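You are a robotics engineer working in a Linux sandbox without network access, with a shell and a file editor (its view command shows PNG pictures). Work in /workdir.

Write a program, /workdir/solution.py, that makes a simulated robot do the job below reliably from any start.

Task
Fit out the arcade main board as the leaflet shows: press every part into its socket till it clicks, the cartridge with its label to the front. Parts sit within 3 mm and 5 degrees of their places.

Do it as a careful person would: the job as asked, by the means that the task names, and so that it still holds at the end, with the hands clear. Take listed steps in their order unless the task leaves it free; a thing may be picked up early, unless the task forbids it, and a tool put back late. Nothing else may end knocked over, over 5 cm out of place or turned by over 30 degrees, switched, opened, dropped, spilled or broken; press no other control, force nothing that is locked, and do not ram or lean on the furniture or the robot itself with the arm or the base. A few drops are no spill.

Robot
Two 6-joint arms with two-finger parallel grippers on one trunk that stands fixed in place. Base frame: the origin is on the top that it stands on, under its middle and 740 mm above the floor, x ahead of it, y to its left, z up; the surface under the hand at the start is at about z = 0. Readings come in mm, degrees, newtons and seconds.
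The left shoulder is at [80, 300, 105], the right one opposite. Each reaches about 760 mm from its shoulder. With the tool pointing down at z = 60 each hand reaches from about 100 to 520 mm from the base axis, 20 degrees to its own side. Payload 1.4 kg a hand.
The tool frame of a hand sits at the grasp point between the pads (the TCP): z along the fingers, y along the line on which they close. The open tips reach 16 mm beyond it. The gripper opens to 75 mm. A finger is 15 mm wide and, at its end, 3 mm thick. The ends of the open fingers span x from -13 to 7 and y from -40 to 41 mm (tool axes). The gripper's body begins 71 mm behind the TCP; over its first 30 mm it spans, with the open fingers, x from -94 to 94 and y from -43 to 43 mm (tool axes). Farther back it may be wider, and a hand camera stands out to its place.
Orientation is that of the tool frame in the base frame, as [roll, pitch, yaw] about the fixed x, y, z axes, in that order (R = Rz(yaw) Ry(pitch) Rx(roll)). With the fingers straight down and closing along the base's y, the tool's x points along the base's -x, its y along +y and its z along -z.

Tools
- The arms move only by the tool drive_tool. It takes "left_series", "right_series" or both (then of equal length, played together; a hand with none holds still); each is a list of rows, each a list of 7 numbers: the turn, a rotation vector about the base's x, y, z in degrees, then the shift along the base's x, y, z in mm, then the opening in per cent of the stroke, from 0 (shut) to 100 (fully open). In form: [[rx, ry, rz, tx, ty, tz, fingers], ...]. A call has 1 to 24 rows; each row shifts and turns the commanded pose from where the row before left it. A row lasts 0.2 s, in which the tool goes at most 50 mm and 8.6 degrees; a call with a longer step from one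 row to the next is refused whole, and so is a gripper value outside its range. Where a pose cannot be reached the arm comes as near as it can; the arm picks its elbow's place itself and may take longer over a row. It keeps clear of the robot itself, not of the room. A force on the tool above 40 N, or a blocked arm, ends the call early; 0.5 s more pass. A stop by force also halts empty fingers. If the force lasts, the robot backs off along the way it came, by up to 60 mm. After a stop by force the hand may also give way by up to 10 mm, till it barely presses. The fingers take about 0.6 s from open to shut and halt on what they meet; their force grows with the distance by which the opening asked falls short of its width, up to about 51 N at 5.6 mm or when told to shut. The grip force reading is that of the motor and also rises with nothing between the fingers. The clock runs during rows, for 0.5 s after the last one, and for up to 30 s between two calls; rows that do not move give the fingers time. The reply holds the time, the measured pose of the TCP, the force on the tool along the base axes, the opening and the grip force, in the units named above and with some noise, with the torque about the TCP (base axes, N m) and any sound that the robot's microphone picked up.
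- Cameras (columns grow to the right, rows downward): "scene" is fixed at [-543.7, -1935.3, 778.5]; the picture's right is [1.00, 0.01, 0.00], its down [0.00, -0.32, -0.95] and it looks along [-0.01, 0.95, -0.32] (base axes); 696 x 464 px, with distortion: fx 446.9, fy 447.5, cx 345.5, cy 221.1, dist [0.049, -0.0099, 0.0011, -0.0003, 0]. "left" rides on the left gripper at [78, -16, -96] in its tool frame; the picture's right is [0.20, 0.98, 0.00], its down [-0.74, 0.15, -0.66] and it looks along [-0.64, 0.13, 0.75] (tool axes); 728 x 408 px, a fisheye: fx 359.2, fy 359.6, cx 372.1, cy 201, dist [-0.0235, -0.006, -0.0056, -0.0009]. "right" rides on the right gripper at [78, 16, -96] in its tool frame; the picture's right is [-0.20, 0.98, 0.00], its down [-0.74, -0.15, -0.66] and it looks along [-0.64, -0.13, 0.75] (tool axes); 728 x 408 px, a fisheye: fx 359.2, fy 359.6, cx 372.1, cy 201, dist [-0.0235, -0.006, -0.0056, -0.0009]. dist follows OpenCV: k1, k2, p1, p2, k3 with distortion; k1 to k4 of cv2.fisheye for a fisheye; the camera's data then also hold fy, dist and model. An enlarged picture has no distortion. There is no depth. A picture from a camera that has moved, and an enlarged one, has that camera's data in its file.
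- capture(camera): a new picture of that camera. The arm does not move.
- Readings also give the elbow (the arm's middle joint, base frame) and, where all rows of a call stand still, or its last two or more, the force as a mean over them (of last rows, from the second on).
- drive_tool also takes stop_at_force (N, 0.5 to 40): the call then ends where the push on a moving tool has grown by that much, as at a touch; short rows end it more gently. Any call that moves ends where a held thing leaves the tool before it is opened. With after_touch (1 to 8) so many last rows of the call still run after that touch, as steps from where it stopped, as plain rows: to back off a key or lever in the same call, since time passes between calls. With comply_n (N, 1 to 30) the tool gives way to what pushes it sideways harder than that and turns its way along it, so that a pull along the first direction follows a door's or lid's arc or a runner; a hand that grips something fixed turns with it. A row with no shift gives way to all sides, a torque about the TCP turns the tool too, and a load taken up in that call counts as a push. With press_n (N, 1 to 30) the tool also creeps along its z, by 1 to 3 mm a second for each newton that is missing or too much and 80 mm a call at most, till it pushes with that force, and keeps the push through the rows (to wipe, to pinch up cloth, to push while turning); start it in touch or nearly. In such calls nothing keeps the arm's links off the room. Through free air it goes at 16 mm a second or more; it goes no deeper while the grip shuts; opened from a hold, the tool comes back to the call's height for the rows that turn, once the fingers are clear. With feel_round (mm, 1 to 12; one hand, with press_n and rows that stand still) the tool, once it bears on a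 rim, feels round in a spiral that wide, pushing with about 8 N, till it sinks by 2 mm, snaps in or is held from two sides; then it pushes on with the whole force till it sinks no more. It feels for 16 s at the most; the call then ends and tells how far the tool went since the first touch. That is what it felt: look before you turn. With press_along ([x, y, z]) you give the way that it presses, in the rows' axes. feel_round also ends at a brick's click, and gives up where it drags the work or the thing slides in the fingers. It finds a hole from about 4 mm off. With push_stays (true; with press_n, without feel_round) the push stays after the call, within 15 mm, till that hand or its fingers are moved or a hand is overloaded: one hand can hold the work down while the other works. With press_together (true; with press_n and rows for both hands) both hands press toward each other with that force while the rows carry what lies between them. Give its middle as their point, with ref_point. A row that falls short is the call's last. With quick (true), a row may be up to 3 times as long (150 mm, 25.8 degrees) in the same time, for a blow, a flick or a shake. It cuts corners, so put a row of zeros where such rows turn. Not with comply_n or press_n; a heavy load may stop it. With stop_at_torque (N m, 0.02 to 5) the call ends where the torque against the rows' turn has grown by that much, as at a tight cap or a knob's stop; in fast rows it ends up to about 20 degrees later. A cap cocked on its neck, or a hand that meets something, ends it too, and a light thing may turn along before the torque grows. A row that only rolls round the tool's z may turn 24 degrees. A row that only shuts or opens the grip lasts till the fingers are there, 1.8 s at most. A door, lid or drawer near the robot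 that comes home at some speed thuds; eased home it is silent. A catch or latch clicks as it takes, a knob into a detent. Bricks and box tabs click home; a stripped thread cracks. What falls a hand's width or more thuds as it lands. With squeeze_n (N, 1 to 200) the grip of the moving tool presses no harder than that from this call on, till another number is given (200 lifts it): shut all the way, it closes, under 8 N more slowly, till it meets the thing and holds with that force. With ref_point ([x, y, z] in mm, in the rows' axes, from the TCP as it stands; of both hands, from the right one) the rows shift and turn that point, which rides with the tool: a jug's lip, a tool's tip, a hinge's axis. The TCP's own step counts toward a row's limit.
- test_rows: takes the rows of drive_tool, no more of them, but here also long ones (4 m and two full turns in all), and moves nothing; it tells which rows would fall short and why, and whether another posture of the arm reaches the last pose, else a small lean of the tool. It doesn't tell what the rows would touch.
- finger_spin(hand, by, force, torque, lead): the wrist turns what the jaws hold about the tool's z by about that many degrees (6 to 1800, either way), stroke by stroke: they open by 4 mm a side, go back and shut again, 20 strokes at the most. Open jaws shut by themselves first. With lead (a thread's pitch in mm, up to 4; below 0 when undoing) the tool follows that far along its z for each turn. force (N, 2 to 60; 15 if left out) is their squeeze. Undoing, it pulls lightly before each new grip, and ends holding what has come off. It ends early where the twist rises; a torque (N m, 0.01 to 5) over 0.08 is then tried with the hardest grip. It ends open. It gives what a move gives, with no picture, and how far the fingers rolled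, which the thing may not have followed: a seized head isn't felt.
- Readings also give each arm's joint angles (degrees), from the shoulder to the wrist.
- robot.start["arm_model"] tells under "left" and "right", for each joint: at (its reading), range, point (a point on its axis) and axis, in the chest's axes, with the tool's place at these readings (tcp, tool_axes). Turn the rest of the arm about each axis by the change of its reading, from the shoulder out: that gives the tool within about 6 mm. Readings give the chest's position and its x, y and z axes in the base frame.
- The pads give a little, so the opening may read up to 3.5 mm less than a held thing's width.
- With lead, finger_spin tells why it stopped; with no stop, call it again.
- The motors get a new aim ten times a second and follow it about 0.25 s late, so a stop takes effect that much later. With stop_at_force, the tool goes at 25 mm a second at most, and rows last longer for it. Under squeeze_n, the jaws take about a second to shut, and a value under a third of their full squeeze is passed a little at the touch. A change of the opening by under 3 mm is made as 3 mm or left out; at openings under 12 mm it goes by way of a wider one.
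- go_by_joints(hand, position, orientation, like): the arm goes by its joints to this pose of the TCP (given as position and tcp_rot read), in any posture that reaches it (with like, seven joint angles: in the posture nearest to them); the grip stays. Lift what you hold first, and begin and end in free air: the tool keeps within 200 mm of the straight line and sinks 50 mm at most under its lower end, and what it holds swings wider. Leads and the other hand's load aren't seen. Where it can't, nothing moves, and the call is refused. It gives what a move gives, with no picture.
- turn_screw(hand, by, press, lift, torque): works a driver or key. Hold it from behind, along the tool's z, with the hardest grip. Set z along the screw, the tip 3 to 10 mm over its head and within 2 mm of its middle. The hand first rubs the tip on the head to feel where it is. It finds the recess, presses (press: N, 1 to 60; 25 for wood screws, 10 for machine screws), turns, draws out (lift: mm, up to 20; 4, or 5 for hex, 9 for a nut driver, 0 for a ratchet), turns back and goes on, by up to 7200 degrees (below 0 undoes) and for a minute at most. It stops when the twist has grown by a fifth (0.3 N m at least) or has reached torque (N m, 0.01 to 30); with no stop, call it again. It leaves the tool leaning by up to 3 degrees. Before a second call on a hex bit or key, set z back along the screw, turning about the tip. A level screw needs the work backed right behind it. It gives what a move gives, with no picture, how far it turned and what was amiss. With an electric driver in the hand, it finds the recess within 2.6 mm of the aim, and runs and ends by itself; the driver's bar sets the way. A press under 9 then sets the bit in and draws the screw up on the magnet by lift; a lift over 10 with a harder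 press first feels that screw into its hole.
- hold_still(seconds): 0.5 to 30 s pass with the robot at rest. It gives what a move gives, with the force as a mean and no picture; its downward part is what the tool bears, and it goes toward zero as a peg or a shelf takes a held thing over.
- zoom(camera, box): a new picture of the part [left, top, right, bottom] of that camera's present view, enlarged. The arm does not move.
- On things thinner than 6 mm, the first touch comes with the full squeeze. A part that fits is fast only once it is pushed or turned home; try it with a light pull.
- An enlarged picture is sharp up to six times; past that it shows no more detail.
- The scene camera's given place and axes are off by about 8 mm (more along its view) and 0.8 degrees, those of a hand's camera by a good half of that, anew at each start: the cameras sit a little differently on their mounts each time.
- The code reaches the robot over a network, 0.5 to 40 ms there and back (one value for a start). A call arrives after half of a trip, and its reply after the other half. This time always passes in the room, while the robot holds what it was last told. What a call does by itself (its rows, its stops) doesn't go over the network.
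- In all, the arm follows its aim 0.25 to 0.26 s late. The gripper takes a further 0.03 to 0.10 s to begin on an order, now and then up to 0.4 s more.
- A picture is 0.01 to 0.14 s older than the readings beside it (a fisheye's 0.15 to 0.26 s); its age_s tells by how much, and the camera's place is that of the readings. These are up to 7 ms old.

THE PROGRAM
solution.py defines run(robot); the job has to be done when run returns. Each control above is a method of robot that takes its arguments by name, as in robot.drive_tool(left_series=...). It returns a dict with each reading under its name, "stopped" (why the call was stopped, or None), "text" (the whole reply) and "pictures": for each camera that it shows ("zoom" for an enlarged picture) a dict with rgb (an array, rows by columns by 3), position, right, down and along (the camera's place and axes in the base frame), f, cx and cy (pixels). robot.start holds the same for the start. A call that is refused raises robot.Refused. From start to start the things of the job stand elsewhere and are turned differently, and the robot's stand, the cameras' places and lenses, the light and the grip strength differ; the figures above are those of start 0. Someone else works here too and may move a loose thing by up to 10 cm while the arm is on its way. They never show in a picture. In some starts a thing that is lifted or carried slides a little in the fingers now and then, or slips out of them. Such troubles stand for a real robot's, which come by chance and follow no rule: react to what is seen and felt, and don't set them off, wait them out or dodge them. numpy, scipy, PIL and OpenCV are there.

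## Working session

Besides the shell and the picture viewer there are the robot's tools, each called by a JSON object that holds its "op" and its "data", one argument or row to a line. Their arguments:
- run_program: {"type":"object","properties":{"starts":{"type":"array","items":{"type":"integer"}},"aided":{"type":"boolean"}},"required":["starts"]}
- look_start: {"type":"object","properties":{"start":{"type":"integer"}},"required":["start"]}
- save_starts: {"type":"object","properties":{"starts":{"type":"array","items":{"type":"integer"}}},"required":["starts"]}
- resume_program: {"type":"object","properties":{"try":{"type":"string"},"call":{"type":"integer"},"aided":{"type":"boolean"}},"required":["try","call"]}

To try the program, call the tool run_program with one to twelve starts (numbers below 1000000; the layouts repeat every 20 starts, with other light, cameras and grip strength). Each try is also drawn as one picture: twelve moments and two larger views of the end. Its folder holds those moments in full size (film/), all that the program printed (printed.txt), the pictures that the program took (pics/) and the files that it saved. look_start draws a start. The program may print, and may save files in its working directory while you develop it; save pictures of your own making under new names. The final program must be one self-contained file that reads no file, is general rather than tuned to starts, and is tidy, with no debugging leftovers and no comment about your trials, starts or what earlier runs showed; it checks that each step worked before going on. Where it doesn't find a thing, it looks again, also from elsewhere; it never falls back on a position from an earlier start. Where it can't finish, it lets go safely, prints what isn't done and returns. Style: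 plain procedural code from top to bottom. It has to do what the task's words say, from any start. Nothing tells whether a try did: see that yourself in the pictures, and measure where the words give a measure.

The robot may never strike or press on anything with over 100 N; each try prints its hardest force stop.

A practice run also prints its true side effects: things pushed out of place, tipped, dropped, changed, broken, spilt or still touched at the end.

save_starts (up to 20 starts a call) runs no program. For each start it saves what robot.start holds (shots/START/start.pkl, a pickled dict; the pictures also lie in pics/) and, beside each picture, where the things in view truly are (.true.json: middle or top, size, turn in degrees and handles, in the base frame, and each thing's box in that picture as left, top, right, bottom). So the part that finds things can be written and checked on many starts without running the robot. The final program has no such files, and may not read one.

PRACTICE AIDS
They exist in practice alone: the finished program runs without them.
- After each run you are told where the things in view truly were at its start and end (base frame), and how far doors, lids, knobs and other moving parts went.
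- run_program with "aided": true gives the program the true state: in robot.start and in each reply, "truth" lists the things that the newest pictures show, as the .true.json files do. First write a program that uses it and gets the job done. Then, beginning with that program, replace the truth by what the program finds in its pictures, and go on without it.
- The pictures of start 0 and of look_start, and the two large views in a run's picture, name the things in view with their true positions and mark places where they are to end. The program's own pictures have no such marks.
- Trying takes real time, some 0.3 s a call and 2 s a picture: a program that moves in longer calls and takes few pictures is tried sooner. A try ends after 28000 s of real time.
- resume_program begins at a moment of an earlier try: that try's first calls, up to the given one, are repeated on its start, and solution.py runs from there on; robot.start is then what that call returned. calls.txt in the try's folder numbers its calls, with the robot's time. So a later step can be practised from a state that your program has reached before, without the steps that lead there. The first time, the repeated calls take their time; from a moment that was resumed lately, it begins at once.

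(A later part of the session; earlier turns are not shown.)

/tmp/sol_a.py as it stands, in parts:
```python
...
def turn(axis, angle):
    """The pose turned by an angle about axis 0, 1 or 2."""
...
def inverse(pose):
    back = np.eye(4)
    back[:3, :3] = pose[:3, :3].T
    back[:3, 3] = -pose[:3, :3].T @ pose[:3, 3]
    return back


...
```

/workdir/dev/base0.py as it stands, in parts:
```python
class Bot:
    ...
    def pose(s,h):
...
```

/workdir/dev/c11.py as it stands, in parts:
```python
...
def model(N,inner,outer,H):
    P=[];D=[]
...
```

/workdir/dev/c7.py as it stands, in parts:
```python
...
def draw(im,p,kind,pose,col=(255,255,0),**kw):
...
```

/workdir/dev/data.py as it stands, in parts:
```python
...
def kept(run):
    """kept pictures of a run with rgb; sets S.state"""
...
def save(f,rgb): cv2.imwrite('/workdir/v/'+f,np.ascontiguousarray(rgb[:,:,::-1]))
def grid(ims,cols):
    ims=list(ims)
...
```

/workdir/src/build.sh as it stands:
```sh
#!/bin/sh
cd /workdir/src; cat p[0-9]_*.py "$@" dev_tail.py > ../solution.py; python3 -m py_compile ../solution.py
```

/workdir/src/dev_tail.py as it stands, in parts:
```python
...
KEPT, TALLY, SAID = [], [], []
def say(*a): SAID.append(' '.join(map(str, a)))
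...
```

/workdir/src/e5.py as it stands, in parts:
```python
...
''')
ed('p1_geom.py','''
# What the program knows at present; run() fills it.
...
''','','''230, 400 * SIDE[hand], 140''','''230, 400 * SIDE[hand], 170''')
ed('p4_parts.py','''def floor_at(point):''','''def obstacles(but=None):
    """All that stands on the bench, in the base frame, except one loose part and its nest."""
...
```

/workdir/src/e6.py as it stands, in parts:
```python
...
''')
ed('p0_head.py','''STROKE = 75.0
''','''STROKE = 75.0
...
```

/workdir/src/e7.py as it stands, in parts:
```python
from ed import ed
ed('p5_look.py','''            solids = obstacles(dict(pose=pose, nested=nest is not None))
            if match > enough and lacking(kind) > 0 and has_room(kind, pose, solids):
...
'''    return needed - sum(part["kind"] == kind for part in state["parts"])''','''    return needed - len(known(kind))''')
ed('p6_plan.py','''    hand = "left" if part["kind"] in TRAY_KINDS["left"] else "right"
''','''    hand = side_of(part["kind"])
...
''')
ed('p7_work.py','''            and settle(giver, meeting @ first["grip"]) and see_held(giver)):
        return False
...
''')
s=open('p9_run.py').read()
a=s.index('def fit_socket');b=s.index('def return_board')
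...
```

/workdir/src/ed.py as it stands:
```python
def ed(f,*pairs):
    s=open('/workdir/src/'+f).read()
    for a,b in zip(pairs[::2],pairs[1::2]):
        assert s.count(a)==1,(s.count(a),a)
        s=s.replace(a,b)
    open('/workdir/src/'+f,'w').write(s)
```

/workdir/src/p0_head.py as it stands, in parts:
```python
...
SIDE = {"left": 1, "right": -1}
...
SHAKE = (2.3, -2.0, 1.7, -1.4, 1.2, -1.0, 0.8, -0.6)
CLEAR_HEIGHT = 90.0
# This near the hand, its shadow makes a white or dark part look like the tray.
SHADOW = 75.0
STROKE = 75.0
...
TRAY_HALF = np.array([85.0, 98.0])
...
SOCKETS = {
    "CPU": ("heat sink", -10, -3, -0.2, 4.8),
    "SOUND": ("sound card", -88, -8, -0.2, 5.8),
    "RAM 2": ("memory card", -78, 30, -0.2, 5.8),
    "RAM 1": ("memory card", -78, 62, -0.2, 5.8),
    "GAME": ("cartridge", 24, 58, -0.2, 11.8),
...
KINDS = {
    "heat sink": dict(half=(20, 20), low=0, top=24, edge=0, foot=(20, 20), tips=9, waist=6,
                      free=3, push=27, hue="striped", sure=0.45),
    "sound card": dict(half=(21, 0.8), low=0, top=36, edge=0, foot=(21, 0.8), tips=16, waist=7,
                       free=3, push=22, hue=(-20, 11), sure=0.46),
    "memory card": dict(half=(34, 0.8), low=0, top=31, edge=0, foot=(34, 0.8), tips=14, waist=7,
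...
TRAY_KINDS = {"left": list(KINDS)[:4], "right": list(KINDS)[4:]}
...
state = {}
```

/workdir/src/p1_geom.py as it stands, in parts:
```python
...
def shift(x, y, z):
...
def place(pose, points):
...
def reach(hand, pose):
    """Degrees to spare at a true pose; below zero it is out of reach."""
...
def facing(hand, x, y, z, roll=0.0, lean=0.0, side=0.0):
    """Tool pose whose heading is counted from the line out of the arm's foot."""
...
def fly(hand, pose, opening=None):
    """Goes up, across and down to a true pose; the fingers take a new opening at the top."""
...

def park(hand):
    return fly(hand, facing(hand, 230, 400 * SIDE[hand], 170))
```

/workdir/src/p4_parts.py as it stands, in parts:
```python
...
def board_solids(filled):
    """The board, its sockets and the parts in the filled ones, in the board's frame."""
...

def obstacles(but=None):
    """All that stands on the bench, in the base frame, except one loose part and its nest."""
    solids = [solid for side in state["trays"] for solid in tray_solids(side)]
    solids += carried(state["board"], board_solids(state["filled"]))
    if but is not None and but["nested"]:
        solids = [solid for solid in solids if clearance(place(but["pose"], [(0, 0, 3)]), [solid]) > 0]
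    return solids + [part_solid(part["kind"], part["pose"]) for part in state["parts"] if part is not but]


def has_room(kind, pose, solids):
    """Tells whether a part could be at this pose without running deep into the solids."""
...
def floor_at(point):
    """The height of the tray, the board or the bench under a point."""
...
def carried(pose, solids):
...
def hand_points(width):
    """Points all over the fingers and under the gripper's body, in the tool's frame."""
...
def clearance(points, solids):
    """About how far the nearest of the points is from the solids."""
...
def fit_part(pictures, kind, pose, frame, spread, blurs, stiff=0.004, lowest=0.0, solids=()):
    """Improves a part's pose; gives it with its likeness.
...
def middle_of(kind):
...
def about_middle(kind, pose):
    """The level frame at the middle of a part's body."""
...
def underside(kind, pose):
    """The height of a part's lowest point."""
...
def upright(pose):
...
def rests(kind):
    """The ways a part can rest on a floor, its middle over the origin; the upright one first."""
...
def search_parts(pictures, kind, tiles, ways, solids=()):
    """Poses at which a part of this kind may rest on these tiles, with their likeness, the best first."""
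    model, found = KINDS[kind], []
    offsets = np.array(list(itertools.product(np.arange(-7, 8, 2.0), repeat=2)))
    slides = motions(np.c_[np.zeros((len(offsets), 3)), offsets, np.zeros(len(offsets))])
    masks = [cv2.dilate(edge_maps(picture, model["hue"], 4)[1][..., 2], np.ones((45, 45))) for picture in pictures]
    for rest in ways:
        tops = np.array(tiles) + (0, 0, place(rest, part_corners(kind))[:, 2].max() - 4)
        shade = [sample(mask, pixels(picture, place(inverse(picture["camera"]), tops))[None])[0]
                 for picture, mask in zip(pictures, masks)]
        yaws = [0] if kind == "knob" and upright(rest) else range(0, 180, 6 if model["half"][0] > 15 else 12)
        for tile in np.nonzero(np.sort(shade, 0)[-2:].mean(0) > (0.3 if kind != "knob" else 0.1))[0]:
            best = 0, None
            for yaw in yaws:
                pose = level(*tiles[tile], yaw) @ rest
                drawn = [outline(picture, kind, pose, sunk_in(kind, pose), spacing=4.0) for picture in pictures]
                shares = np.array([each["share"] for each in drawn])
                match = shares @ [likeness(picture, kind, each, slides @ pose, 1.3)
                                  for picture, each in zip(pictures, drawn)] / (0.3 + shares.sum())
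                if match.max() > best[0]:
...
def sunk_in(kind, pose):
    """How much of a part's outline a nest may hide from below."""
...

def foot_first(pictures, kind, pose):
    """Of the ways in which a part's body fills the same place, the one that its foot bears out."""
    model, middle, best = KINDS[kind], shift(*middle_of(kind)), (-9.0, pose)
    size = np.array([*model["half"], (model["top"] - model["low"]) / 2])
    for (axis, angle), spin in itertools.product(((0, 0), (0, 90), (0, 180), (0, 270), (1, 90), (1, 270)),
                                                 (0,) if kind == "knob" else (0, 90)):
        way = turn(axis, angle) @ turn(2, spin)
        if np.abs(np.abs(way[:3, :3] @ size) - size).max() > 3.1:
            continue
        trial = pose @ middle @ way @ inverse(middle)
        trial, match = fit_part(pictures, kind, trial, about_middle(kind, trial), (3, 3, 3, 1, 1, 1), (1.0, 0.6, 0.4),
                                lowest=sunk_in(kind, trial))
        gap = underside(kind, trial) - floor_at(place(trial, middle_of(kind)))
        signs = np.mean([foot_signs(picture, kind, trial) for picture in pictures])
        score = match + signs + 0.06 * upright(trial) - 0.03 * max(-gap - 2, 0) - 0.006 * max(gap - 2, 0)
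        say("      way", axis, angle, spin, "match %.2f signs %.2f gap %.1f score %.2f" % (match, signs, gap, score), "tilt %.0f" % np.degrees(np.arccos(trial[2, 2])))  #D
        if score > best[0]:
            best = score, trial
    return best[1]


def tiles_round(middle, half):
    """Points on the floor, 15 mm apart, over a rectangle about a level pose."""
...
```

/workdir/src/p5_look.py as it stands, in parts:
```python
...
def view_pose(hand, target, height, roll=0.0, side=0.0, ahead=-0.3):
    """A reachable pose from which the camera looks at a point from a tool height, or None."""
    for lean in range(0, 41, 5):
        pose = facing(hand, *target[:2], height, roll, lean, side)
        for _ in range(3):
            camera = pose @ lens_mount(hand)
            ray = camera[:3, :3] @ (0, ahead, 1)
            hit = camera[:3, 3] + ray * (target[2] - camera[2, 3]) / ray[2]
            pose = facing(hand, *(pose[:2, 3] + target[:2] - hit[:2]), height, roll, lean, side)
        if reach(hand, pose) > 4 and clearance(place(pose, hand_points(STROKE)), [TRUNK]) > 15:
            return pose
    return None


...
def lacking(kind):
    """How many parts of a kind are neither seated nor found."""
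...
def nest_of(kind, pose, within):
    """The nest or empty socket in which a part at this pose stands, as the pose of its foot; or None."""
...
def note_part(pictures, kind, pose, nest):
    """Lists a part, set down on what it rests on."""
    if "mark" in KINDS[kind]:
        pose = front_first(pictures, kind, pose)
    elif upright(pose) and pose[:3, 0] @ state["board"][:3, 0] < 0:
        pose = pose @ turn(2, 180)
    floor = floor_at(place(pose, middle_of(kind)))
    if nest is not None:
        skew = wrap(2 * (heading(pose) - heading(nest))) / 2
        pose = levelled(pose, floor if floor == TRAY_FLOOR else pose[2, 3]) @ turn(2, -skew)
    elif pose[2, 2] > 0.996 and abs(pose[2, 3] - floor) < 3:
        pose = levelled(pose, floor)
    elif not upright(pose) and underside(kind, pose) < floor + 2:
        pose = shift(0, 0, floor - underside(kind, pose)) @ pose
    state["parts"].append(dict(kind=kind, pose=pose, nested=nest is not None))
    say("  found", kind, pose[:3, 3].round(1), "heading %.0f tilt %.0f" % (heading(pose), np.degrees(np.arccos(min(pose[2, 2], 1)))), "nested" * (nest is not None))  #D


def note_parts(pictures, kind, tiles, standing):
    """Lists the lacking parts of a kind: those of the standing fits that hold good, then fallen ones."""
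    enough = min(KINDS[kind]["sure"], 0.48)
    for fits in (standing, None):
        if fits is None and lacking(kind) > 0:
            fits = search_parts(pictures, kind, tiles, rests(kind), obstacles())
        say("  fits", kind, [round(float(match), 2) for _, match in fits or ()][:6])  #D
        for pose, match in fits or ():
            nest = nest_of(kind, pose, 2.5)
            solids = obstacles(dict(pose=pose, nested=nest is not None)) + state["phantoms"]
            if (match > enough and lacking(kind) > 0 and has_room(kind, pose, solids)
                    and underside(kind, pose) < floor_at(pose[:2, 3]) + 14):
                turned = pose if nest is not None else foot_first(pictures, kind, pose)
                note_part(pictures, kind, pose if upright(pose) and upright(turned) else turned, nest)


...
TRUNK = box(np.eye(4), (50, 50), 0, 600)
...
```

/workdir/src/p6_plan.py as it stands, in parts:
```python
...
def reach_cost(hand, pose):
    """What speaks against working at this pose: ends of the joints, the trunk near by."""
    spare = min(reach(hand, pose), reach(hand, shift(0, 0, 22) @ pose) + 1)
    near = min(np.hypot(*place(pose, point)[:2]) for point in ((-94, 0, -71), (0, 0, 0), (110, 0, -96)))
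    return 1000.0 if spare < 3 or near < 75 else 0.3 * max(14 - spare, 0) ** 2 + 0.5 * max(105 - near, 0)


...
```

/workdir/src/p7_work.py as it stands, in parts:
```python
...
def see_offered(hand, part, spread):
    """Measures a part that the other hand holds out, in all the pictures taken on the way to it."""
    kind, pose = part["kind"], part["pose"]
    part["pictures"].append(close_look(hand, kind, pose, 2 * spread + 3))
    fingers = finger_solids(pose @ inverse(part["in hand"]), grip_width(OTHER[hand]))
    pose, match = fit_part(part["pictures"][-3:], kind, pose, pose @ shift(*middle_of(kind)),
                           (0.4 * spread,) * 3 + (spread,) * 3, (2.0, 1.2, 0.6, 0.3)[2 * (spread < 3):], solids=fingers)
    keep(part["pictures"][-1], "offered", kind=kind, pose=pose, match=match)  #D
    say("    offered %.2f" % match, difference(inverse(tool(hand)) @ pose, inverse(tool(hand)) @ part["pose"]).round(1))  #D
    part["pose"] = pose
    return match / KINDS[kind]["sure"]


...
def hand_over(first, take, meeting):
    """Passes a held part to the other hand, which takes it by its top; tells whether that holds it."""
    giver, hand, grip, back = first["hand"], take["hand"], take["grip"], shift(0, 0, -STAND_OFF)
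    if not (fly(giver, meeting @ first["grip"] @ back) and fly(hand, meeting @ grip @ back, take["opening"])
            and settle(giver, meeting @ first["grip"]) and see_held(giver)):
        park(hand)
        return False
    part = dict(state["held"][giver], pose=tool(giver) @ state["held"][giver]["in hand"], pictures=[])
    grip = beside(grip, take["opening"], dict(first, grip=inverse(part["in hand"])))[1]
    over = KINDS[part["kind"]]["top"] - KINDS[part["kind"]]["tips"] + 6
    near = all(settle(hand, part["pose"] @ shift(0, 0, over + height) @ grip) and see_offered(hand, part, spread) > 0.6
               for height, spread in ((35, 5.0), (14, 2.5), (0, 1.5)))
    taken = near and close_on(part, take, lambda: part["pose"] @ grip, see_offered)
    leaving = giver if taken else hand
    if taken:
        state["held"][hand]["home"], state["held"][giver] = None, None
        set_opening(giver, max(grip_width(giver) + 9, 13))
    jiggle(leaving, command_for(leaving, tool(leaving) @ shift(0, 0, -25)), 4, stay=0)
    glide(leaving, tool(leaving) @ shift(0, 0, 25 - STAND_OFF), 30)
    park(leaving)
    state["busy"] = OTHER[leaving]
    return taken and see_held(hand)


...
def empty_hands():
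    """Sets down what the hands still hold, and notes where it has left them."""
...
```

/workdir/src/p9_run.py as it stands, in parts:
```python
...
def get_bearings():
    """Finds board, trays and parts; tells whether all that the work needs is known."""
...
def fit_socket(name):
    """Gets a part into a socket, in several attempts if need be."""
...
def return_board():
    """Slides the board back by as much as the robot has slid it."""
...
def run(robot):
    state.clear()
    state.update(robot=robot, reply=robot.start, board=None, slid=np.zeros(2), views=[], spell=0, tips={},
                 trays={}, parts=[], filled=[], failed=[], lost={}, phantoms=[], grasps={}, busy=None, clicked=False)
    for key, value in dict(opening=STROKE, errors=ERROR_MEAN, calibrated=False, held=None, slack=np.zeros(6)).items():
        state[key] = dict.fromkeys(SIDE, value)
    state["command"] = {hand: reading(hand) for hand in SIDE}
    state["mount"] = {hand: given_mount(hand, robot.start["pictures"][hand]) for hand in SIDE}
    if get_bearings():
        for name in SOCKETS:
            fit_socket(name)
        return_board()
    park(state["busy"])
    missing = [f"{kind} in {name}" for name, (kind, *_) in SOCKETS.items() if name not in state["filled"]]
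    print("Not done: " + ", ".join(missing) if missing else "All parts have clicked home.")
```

```bash
cd /workdir/src; cat > /tmp/e1.py <<'EOF'
from ed import ed
ed('p1_geom.py',
'''def park(hand):
    return fly(hand, facing(hand, 230, 400 * SIDE[hand], 170))''',
'''def park(hand):
    return any(fly(hand, facing(hand, PARK[0], PARK[1] * SIDE[hand], 170)) for _ in range(2))


def in_bounds(hand, pose):
    """Tells whether a hand at this pose keeps off the feet of both arms and the parked other hand."""
    spot = pose[:2, 3] * (1, SIDE[hand])
    return all(np.linalg.norm(spot - centre) > radius
               for centre, radius in (((60, 300), 120), ((60, -300), 190), ((PARK[0], -PARK[1]), 215)))''')
ed('p0_head.py','''CLEAR_HEIGHT = 90.0
''','''CLEAR_HEIGHT = 90.0
PARK = (230.0, 400.0)
''')
ed('p4_parts.py',
'''def obstacles(but=None):''','''def leaflet_stand():
    """The space behind the trays, where the leaflet leans back on its stand."""
    return [np.array([[-0.93, 0, 0.37, 0.93 * (tray[0, 3] + TRAY_HALF[1] + 50)]])
            for side, tray in state["trays"].items() if side == "right"]


def obstacles(but=None):''',
'''    solids += carried(state["board"], board_solids(state["filled"]))
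''','''    solids += carried(state["board"], board_solids(state["filled"])) + leaflet_stand()
''',
'''        yaws = [0] if kind == "knob" and upright(rest) else range(0, 180, 6 if model["half"][0] > 15 else 12)
''','''        circle = 1 if kind == "knob" and upright(rest) else 360 if model["low"] and abs(rest[2, 2]) < 0.5 else 180
        yaws = range(0, circle, 6 if model["half"][0] > 15 else 12)
''')
ed('p5_look.py',
'''        if reach(hand, pose) > 4 and clearance(place(pose, hand_points(STROKE)), [TRUNK]) > 15:
''','''        if (reach(hand, pose) > 4 and in_bounds(hand, pose)
                and clearance(place(pose, hand_points(STROKE)), [TRUNK] + leaflet_stand()) > 15):
''',
'''    """Lists the lacking parts of a kind: those of the standing fits that hold good, then fallen ones."""
    enough = min(KINDS[kind]["sure"], 0.48)
    for fits in (standing, None):
        if fits is None and lacking(kind) > 0:
            fits = search_parts(pictures, kind, tiles, rests(kind), obstacles())
''','''    """Lists the lacking parts of a kind: those that plainly stand, then the likeliest in any way of resting."""
    sure = KINDS[kind]["sure"]
    plain = [(pose, match) for pose, match in standing if match > sure + 0.08 or nest_of(kind, pose, 2.5) is not None]
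    for fits in (plain, None):
        if fits is None and lacking(kind) > 0:
            fits = search_parts(pictures, kind, tiles, rests(kind), obstacles())
            fits = sorted(fits + [(pose, match + 0.03) for pose, match in standing], key=lambda each: -each[1])
''',
'''            if (match > enough and lacking(kind) > 0 and has_room(kind, pose, solids)
                    and underside(kind, pose) < floor_at(pose[:2, 3]) + 14):
''','''            if (match > min(sure, 0.48) and lacking(kind) > 0 and has_room(kind, shift(0, 0, 2) @ pose, solids)
                    and -4 < underside(kind, pose) - floor_at(place(pose, middle_of(kind))) < 14):
''')
ed('p6_plan.py',
'''    return 1000.0 if spare < 3 or near < 75 else 0.3 * max(14 - spare, 0) ** 2 + 0.5 * max(105 - near, 0)''',
'''    if spare < 3 or near < 75 or not in_bounds(hand, pose):
        return 1000.0
    return 0.3 * max(14 - spare, 0) ** 2 + 0.5 * max(105 - near, 0)''')
ed('p7_work.py',
'''(0.4 * spread,) * 3 + (spread,) * 3, (2.0, 1.2, 0.6, 0.3)[2 * (spread < 3):], solids=fingers)''',
'''(0.4 * spread,) * 3 + (spread,) * 3, (3, 2, 1.2, 0.6, 0.3)[3 * (spread < 3):], solids=fingers)''',
'''((35, 5.0), (14, 2.5), (0, 1.5))''','''((35, 7.0), (14, 2.5), (0, 1.5))''')
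EOF
PYTHONPATH=. python3 /tmp/e1.py; ./build.sh; cd ../dev; cat f2.py; cat > f3.py <<'EOF'
# note_parts on kept triples: f3.py RUN first_index kind[,kind] radius
from data import *
from c7 import draw
import time
K,L=kept(sys.argv[1]);ims=[]
for a in sys.argv[2:]:
    i,kinds,rad=a.split(':');i=int(i);V=K[i:i+3];rad=int(rad)
    S.state.pop('edges',None);S.state.update(parts=[],phantoms=[],filled=[])
    mid=V[0]['middle'] if 'middle' in V[0] else S.state['trays'][V[0]['hand']][:3,3]
    tiles=[t for t in S.tiles_round(S.shift(*mid[:2],0),(rad,rad)) if np.hypot(t[0]-mid[0],t[1]-mid[1])<rad+8]
    im=V[0]['rgb'].copy()
    for kind in (S.TRAY_KINDS[kinds] if kinds in S.SIDE else kinds.replace('_',' ').split(',')):
        S.SAID.clear();t0=time.time()
        S.note_parts(V,kind,tiles,S.search_parts(V,kind,tiles,S.rests(kind)[:1]))
        print(i,'%.0fs'%(time.time()-t0),' '.join(' '.join(l.split()) for l in S.SAID if 'way' not in l)[:330])
    for p in S.state['parts']: draw(im,V[0],p['kind'],p['pose'])
    ims.append(cv2.resize(im[::-1,::-1],(640,640)))
    for v in V: v.pop('maps',None)
save('a.png',grid(ims,3))
EOF
time python3 f3.py 029_start57 0:right:110 3:left:110 136:plug:15 149:plug:15 170:plug:15 191:plug:90
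```

```text
# offline survey on kept tray pictures
from data import *
from c7 import draw,NAME,views
import time
def offline(V,side,tray):
    S.state['parts']=[];S.state['filled']=[];S.state['trays'][side]=tray
    S.find_tray=lambda s:True;S.views_of=lambda p,h:V;S.SAID.clear();t=time.time()
    S.survey(side);return time.time()-t
if __name__=='__main__':
  ims=[]
  for r in sys.argv[1:]:
    K,L=kept(r);trays=dict(L['state']['trays'])
    if 'CPU' in L.get('states',{}): S.state.update(pickle.loads(L['states']['CPU'][1]))
    for side in os.environ.get('H','right left').split():
        V=views(K,side)[:3];dt=offline(V,side,trays[side]);im=V[0]['rgb'].copy()
        for p in S.state['parts']: draw(im,V[0],p['kind'],p['pose'])
        ims.append(im[::-1,::-1][130:])
        print(r,side[0],'%.0fs'%dt,[l.strip() for l in S.SAID if 'tray by' in l],'lack',[k for k in S.TRAY_KINDS[side] if S.lacking(k)],[(p['kind'],'tilt %.0f'%np.degrees(np.arccos(min(1,p['pose'][2,2]))),'z %.0f'%p['pose'][2,3]) for p in S.state['parts'] if not p['nested']],flush=True)
        if os.environ.get('V'): print('\n'.join(S.SAID))
  save('a.png',grid(ims[:4],2))
0 13s fits dongle [] fits dongle [0.33, 0.33, 0.3, 0.29, 0.29, 0.28]
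0 7s fits plug [] fits plug [0.72, 0.59, 0.56, 0.56, 0.5, 0.49] found plug [ 312.3 -335.9 12.3] heading 15 tilt 91 found plug [ 279.6 -330.6 8.3] heading 148 tilt 62
0 10s fits relay [0.66] fits relay [0.79, 0.74, 0.72, 0.69, 0.66, 0.66] found relay [ 222.8 -231.8 21.4] heading 37 tilt 90 found relay [ 328.4 -284.2 34.2] heading 157 tilt 179 found relay [ 323.5 -253.3 14.1] heading 149 tilt 90
0 7s fits knob [] fits knob [0.52, 0.48, 0.44, 0.42, 0.4, 0.38] found knob [ 221.5 -317.3 5. ] heading 1 tilt 0
0 1s fits orange fuse [] fits orange fuse [0.42, 0.38, 0.34, 0.29, 0.25, 0.22]
0 2s fits red fuse [] fits red fuse [0.7, 0.52, 0.45, 0.41, 0.39, 0.33] found red fuse [ 263.8 -263.6 7.7] heading 165 tilt 88
3 9s fits heat sink [] fits heat sink [0.24, 0.24, 0.22, 0.21, 0.2, 0.16]
3 0s fits sound card [] fits sound card []
3 7s fits memory card [] fits memory card [0.59, 0.46, 0.42, 0.4, 0.39, 0.39] found memory card [323. 237.1 6.2] heading 121 tilt 82
3 19s fits cartridge [] fits cartridge [0.25, 0.24, 0.24, 0.24, 0.24, 0.23]
136 4s fits plug [] fits plug [0.54, 0.48, 0.48, 0.48, 0.42, 0.38] found plug [ 292.1 -311.3 11.2] heading 148 tilt 79
149 4s fits plug [] fits plug [0.69, 0.68, 0.52, 0.5, 0.48, 0.36] found plug [ 312.4 -336.6 12.1] heading 15 tilt 90
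170 4s fits plug [] fits plug [0.59, 0.59, 0.55, 0.53, 0.49, 0.42] found plug [ 278.5 -332.2 13.2] heading 145 tilt 92
191 7s fits plug [] fits plug [0.72, 0.55, 0.55, 0.51, 0.51, 0.5] found plug [ 312.8 -336.6 12.4] heading 15 tilt 91 found plug [ 295.5 -311.6 11.4] heading -32 tilt 81
real	1m44.293s
user	1m43.267s
sys	0m1.135s
```

View /workdir/v/a.png

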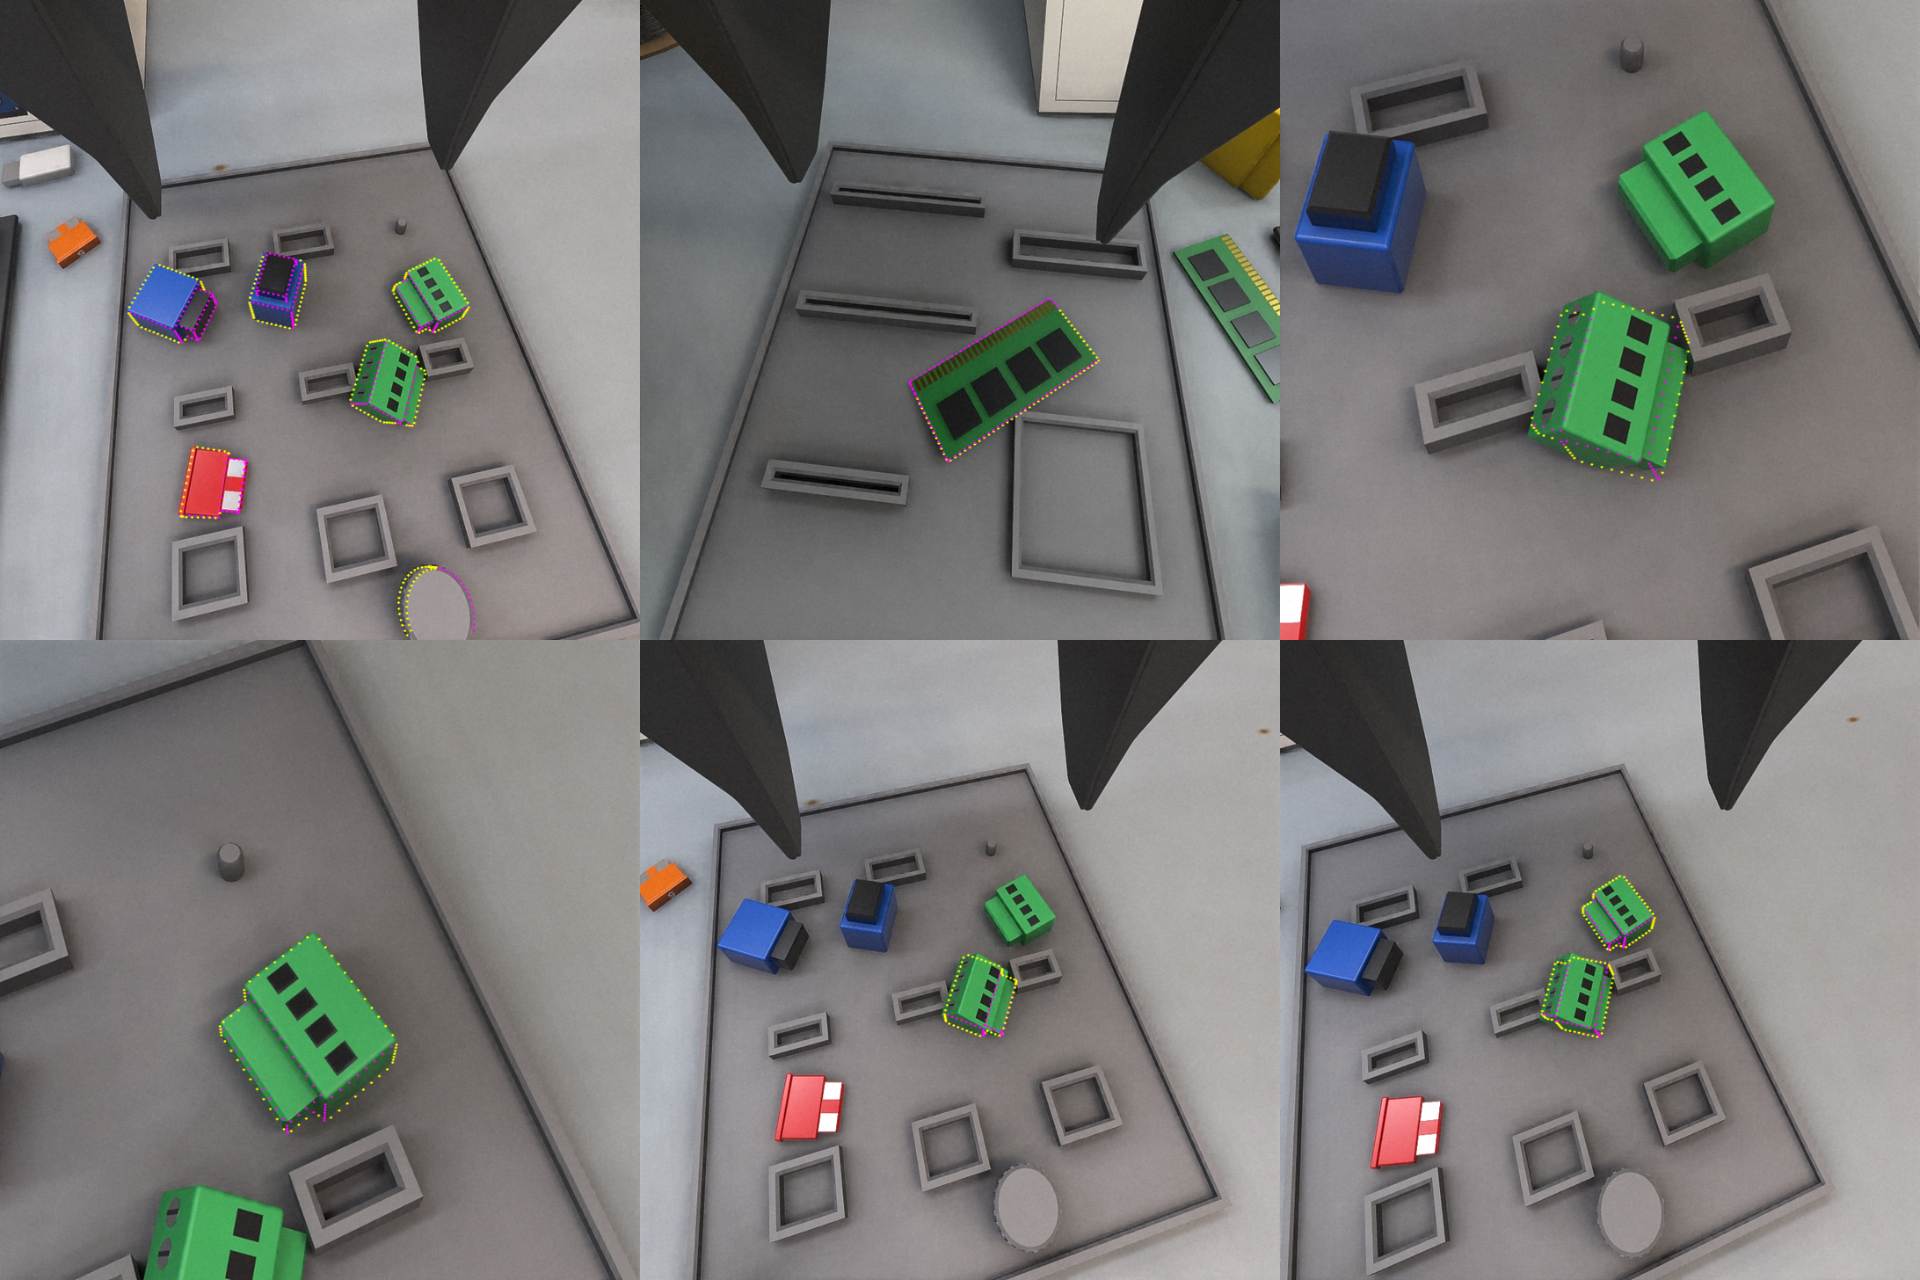

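```bash
cd /workdir/src; cat > /tmp/e1.py <<'EOF'
from ed import ed
ed('p4_parts.py',
'''def foot_first(pictures, kind, pose):
    """Of the ways in which a part's body fills the same place, the one that its foot bears out."""
    model, middle, best = KINDS[kind], shift(*middle_of(kind)), (-9.0, pose)
    size = np.array([*model["half"], (model["top"] - model["low"]) / 2])
    for (axis, angle), spin in itertools.product(((0, 0), (0, 90), (0, 180), (0, 270), (1, 90), (1, 270)),
                                                 (0,) if kind == "knob" else (0, 90)):
        way = turn(axis, angle) @ turn(2, spin)
        if np.abs(np.abs(way[:3, :3] @ size) - size).max() > 3.1:
            continue
        trial = pose @ middle @ way @ inverse(middle)
        trial, match = fit_part(pictures, kind, trial, about_middle(kind, trial), (3, 3, 3, 1, 1, 1), (1.0, 0.6, 0.4),
                                lowest=sunk_in(kind, trial))
''','''def foot_first(pictures, kind, pose, leans):
    """Of the ways in which a part's body fills about the same place, the one that its foot bears out."""
    model, middle, best = KINDS[kind], shift(*middle_of(kind)), (-9.0, pose)
    size = np.array([*model["half"], (model["top"] - model["low"]) / 2])
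    for (axis, angle), spin, lean in itertools.product(((0, 0), (0, 90), (0, 180), (0, 270), (1, 90), (1, 270)),
                                                       (0,) if kind == "knob" else (0, 90), leans):
        way = turn(axis, angle) @ turn(2, spin)
        if np.abs(np.abs(way[:3, :3] @ size) - size).max() > 3.1:
            continue
        trial = pose @ middle @ way @ turn(0, lean) @ inverse(middle)
        trial, match = fit_part(pictures, kind, trial, about_middle(kind, trial), (5, 5, 4, 2, 2, 2),
                                (1.6, 1.0, 0.6, 0.4), lowest=sunk_in(kind, trial))
''','''say("      way", axis, angle, spin, ''','''say("      way", axis, angle, spin, lean, ''')
ed('p5_look.py',
'''                turned = pose if nest is not None else foot_first(pictures, kind, pose)
''','''                leans = (0,) if match > sure + 0.08 else (0, -25, 25)
                turned = pose if nest is not None else foot_first(pictures, kind, pose, leans)
''')
EOF
PYTHONPATH=. python3 /tmp/e1.py; ./build.sh; cd ../dev; sed -i "s/^        print(i,'%.0fs'/        w=sorted([l for l in S.SAID if 'way' in l],key=lambda l:-float(l.split('score')[1].split()[0]));print('\\\\n'.join(w[:int(os.environ.get('W',0))]),end='');print(i,'%.0fs'/" f3.py; time W=4 python3 f3.py 029_start57 136:plug:15 170:plug:15 191:plug:90 74:dongle:15 391:relay:15 466:red_fuse:15
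```

```text
      way 0 0 0 -25 match 0.64 signs 0.13 gap 1.4 score 0.76 tilt 61
      way 0 270 0 25 match 0.56 signs 0.06 gap -1.4 score 0.62 tilt 50
      way 0 0 0 0 match 0.47 signs 0.10 gap -2.2 score 0.56 tilt 101
      way 0 90 0 -25 match 0.52 signs 0.04 gap 2.1 score 0.56 tilt 152136 6s fits plug [] fits plug [0.54, 0.48, 0.48, 0.48, 0.42, 0.38] found plug [ 279.5 -330.7 8.4] heading 148 tilt 61
      way 0 0 0 -25 match 0.67 signs 0.13 gap 0.5 score 0.80 tilt 60
      way 0 270 0 25 match 0.62 signs 0.11 gap -0.7 score 0.73 tilt 55
      way 0 180 0 25 match 0.50 signs 0.07 gap 1.0 score 0.57 tilt 71
      way 0 180 0 0 match 0.48 signs 0.07 gap -0.4 score 0.55 tilt 77170 6s fits plug [] fits plug [0.59, 0.59, 0.55, 0.53, 0.49, 0.42] found plug [ 279.6 -331. 8.3] heading 145 tilt 60
      way 0 0 0 0 match 0.61 signs 0.22 gap 1.2 score 0.82 tilt 90
      way 0 180 0 25 match 0.60 signs 0.12 gap 0.7 score 0.72 tilt 60
      way 0 270 0 -25 match 0.56 signs 0.08 gap -0.8 score 0.64 tilt 52
      way 0 180 0 -25 match 0.50 signs 0.12 gap -0.1 score 0.62 tilt 126191 9s fits plug [] fits plug [0.72, 0.55, 0.55, 0.51, 0.51, 0.5] found plug [ 312.8 -336.6 12.3] heading 15 tilt 90 found plug [ 283. -331. 8.3] heading -32 tilt 60
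74 2s fits dongle [] fits dongle [0.29, 0.29, 0.19, 0.18]
      way 0 0 0 0 match 0.61 signs 0.14 gap 1.5 score 0.75 tilt 90
      way 1 90 0 0 match 0.54 signs -0.01 gap 1.4 score 0.53 tilt 91
      way 0 0 90 0 match 0.46 signs 0.09 gap -3.1 score 0.51 tilt 91
      way 0 180 0 0 match 0.53 signs -0.06 gap 0.6 score 0.47 tilt 95391 5s fits relay [] fits relay [0.68, 0.68, 0.59, 0.53, 0.51, 0.51] found relay [ 324.6 -253.7 14.5] heading 150 tilt 90
      way 0 0 0 0 match 0.61 signs 0.08 gap 2.1 score 0.69 tilt 93
      way 0 180 0 0 match 0.47 signs -0.10 gap 3.6 score 0.36 tilt 83466 2s fits red fuse [] fits red fuse [0.69, 0.42, 0.4, 0.37, 0.35, 0.33] found red fuse [ 265.4 -264. 11.4] heading 165 tilt 93
real	0m40.211s
user	0m39.045s
sys	0m1.212s
```

View /workdir/v/a.png

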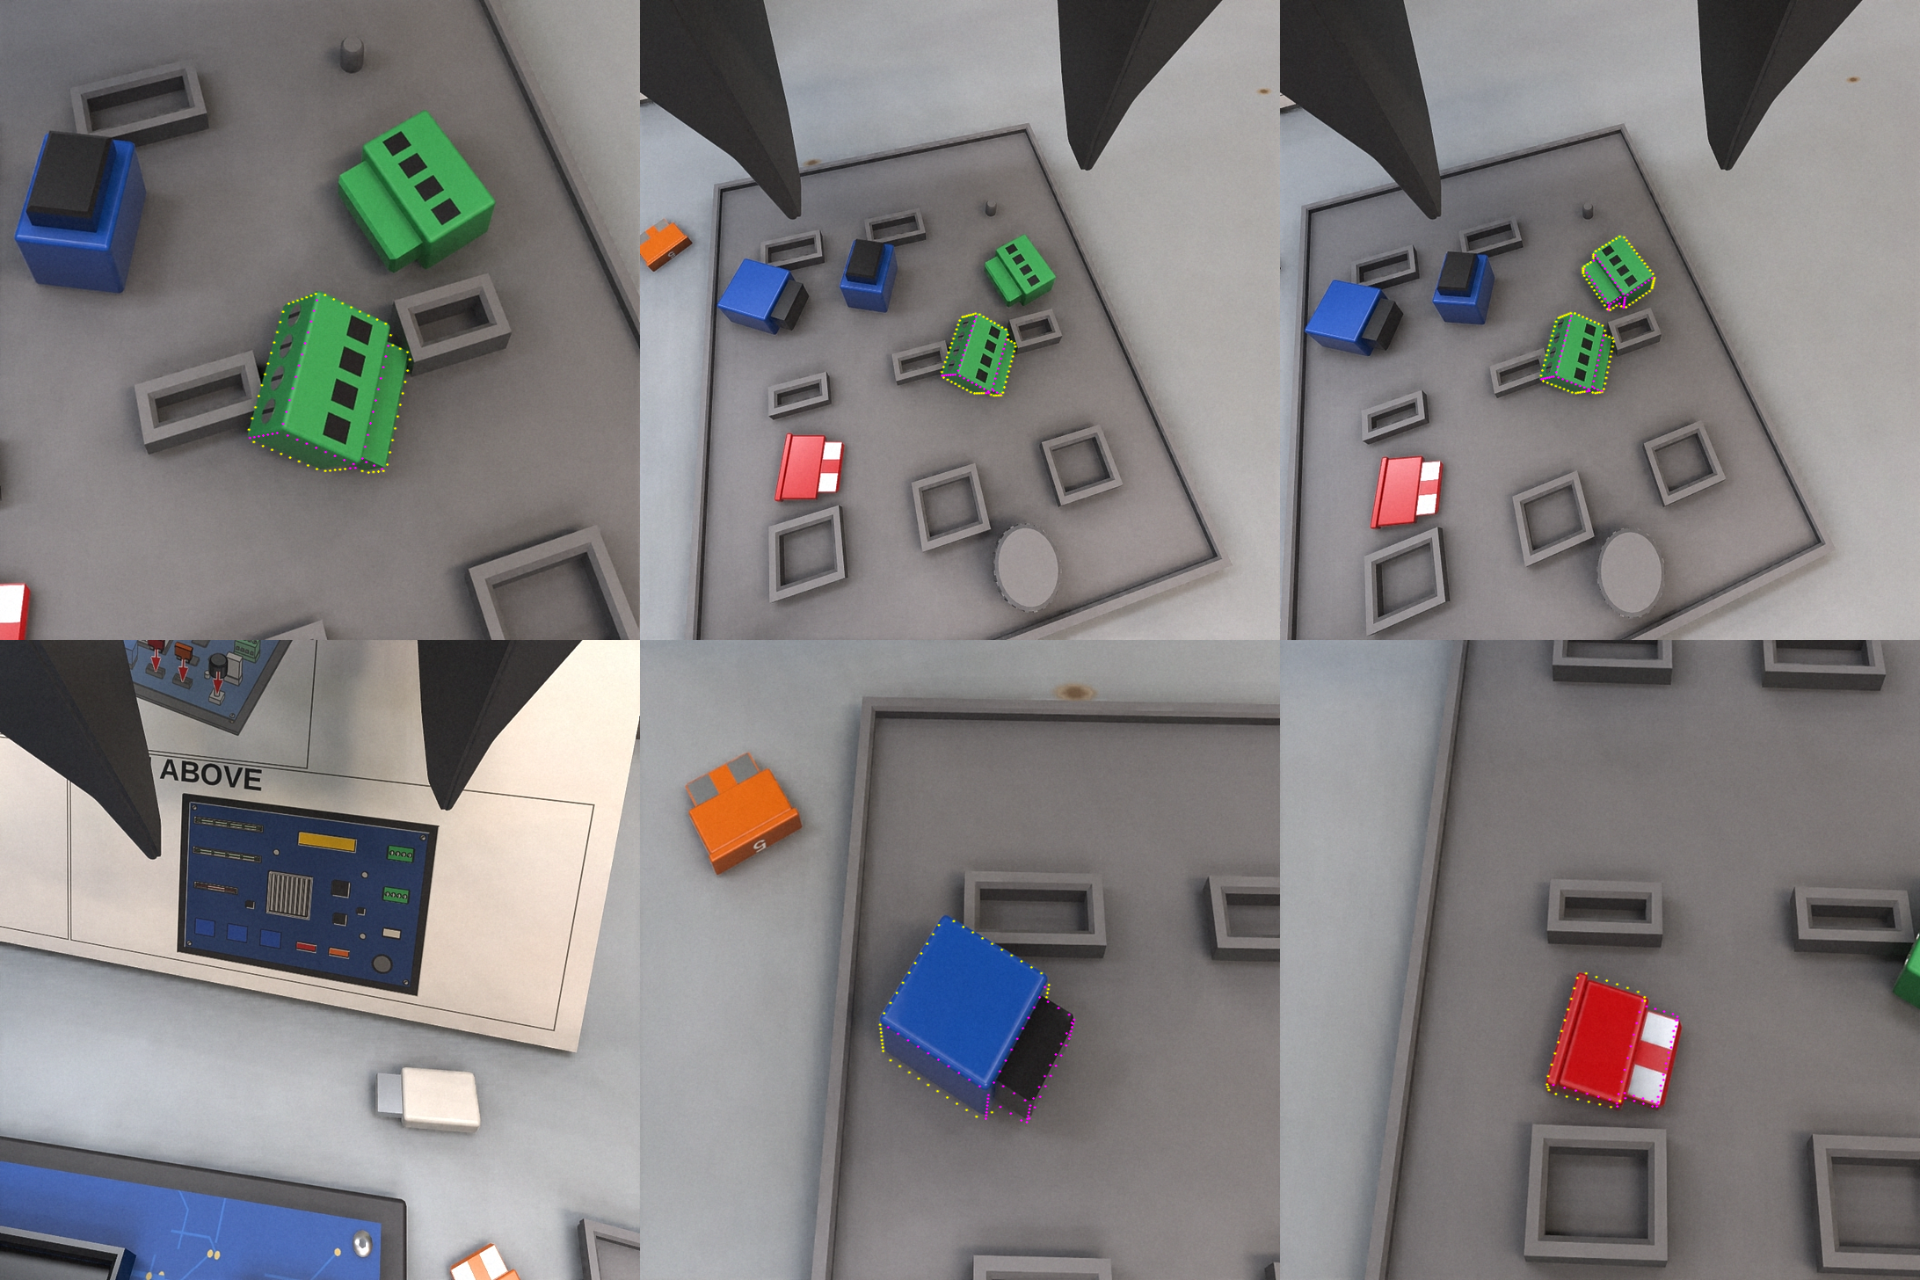

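```bash
cd /workdir/src; cat > /tmp/e1.py <<'EOF'
from ed import ed
ed('p5_look.py','''underside(kind, pose) < floor + 2:''','''underside(kind, pose) < floor + 3.5:''')
ed('p9_run.py',
'''    if get_bearings():
        for name in SOCKETS:
            fit_socket(name)
        return_board()
    park(state["busy"])
''','''    try:
        if get_bearings():
            for name in SOCKETS:
                fit_socket(name)
            return_board()
    except Exception as trouble:
        traceback.print_exc()  #D
        print("Broke off:", repr(trouble))
    empty_hands()
    for hand in SIDE:
        park(hand)
''')
EOF
PYTHONPATH=. python3 /tmp/e1.py; ./build.sh
```

```text
(no output)
```

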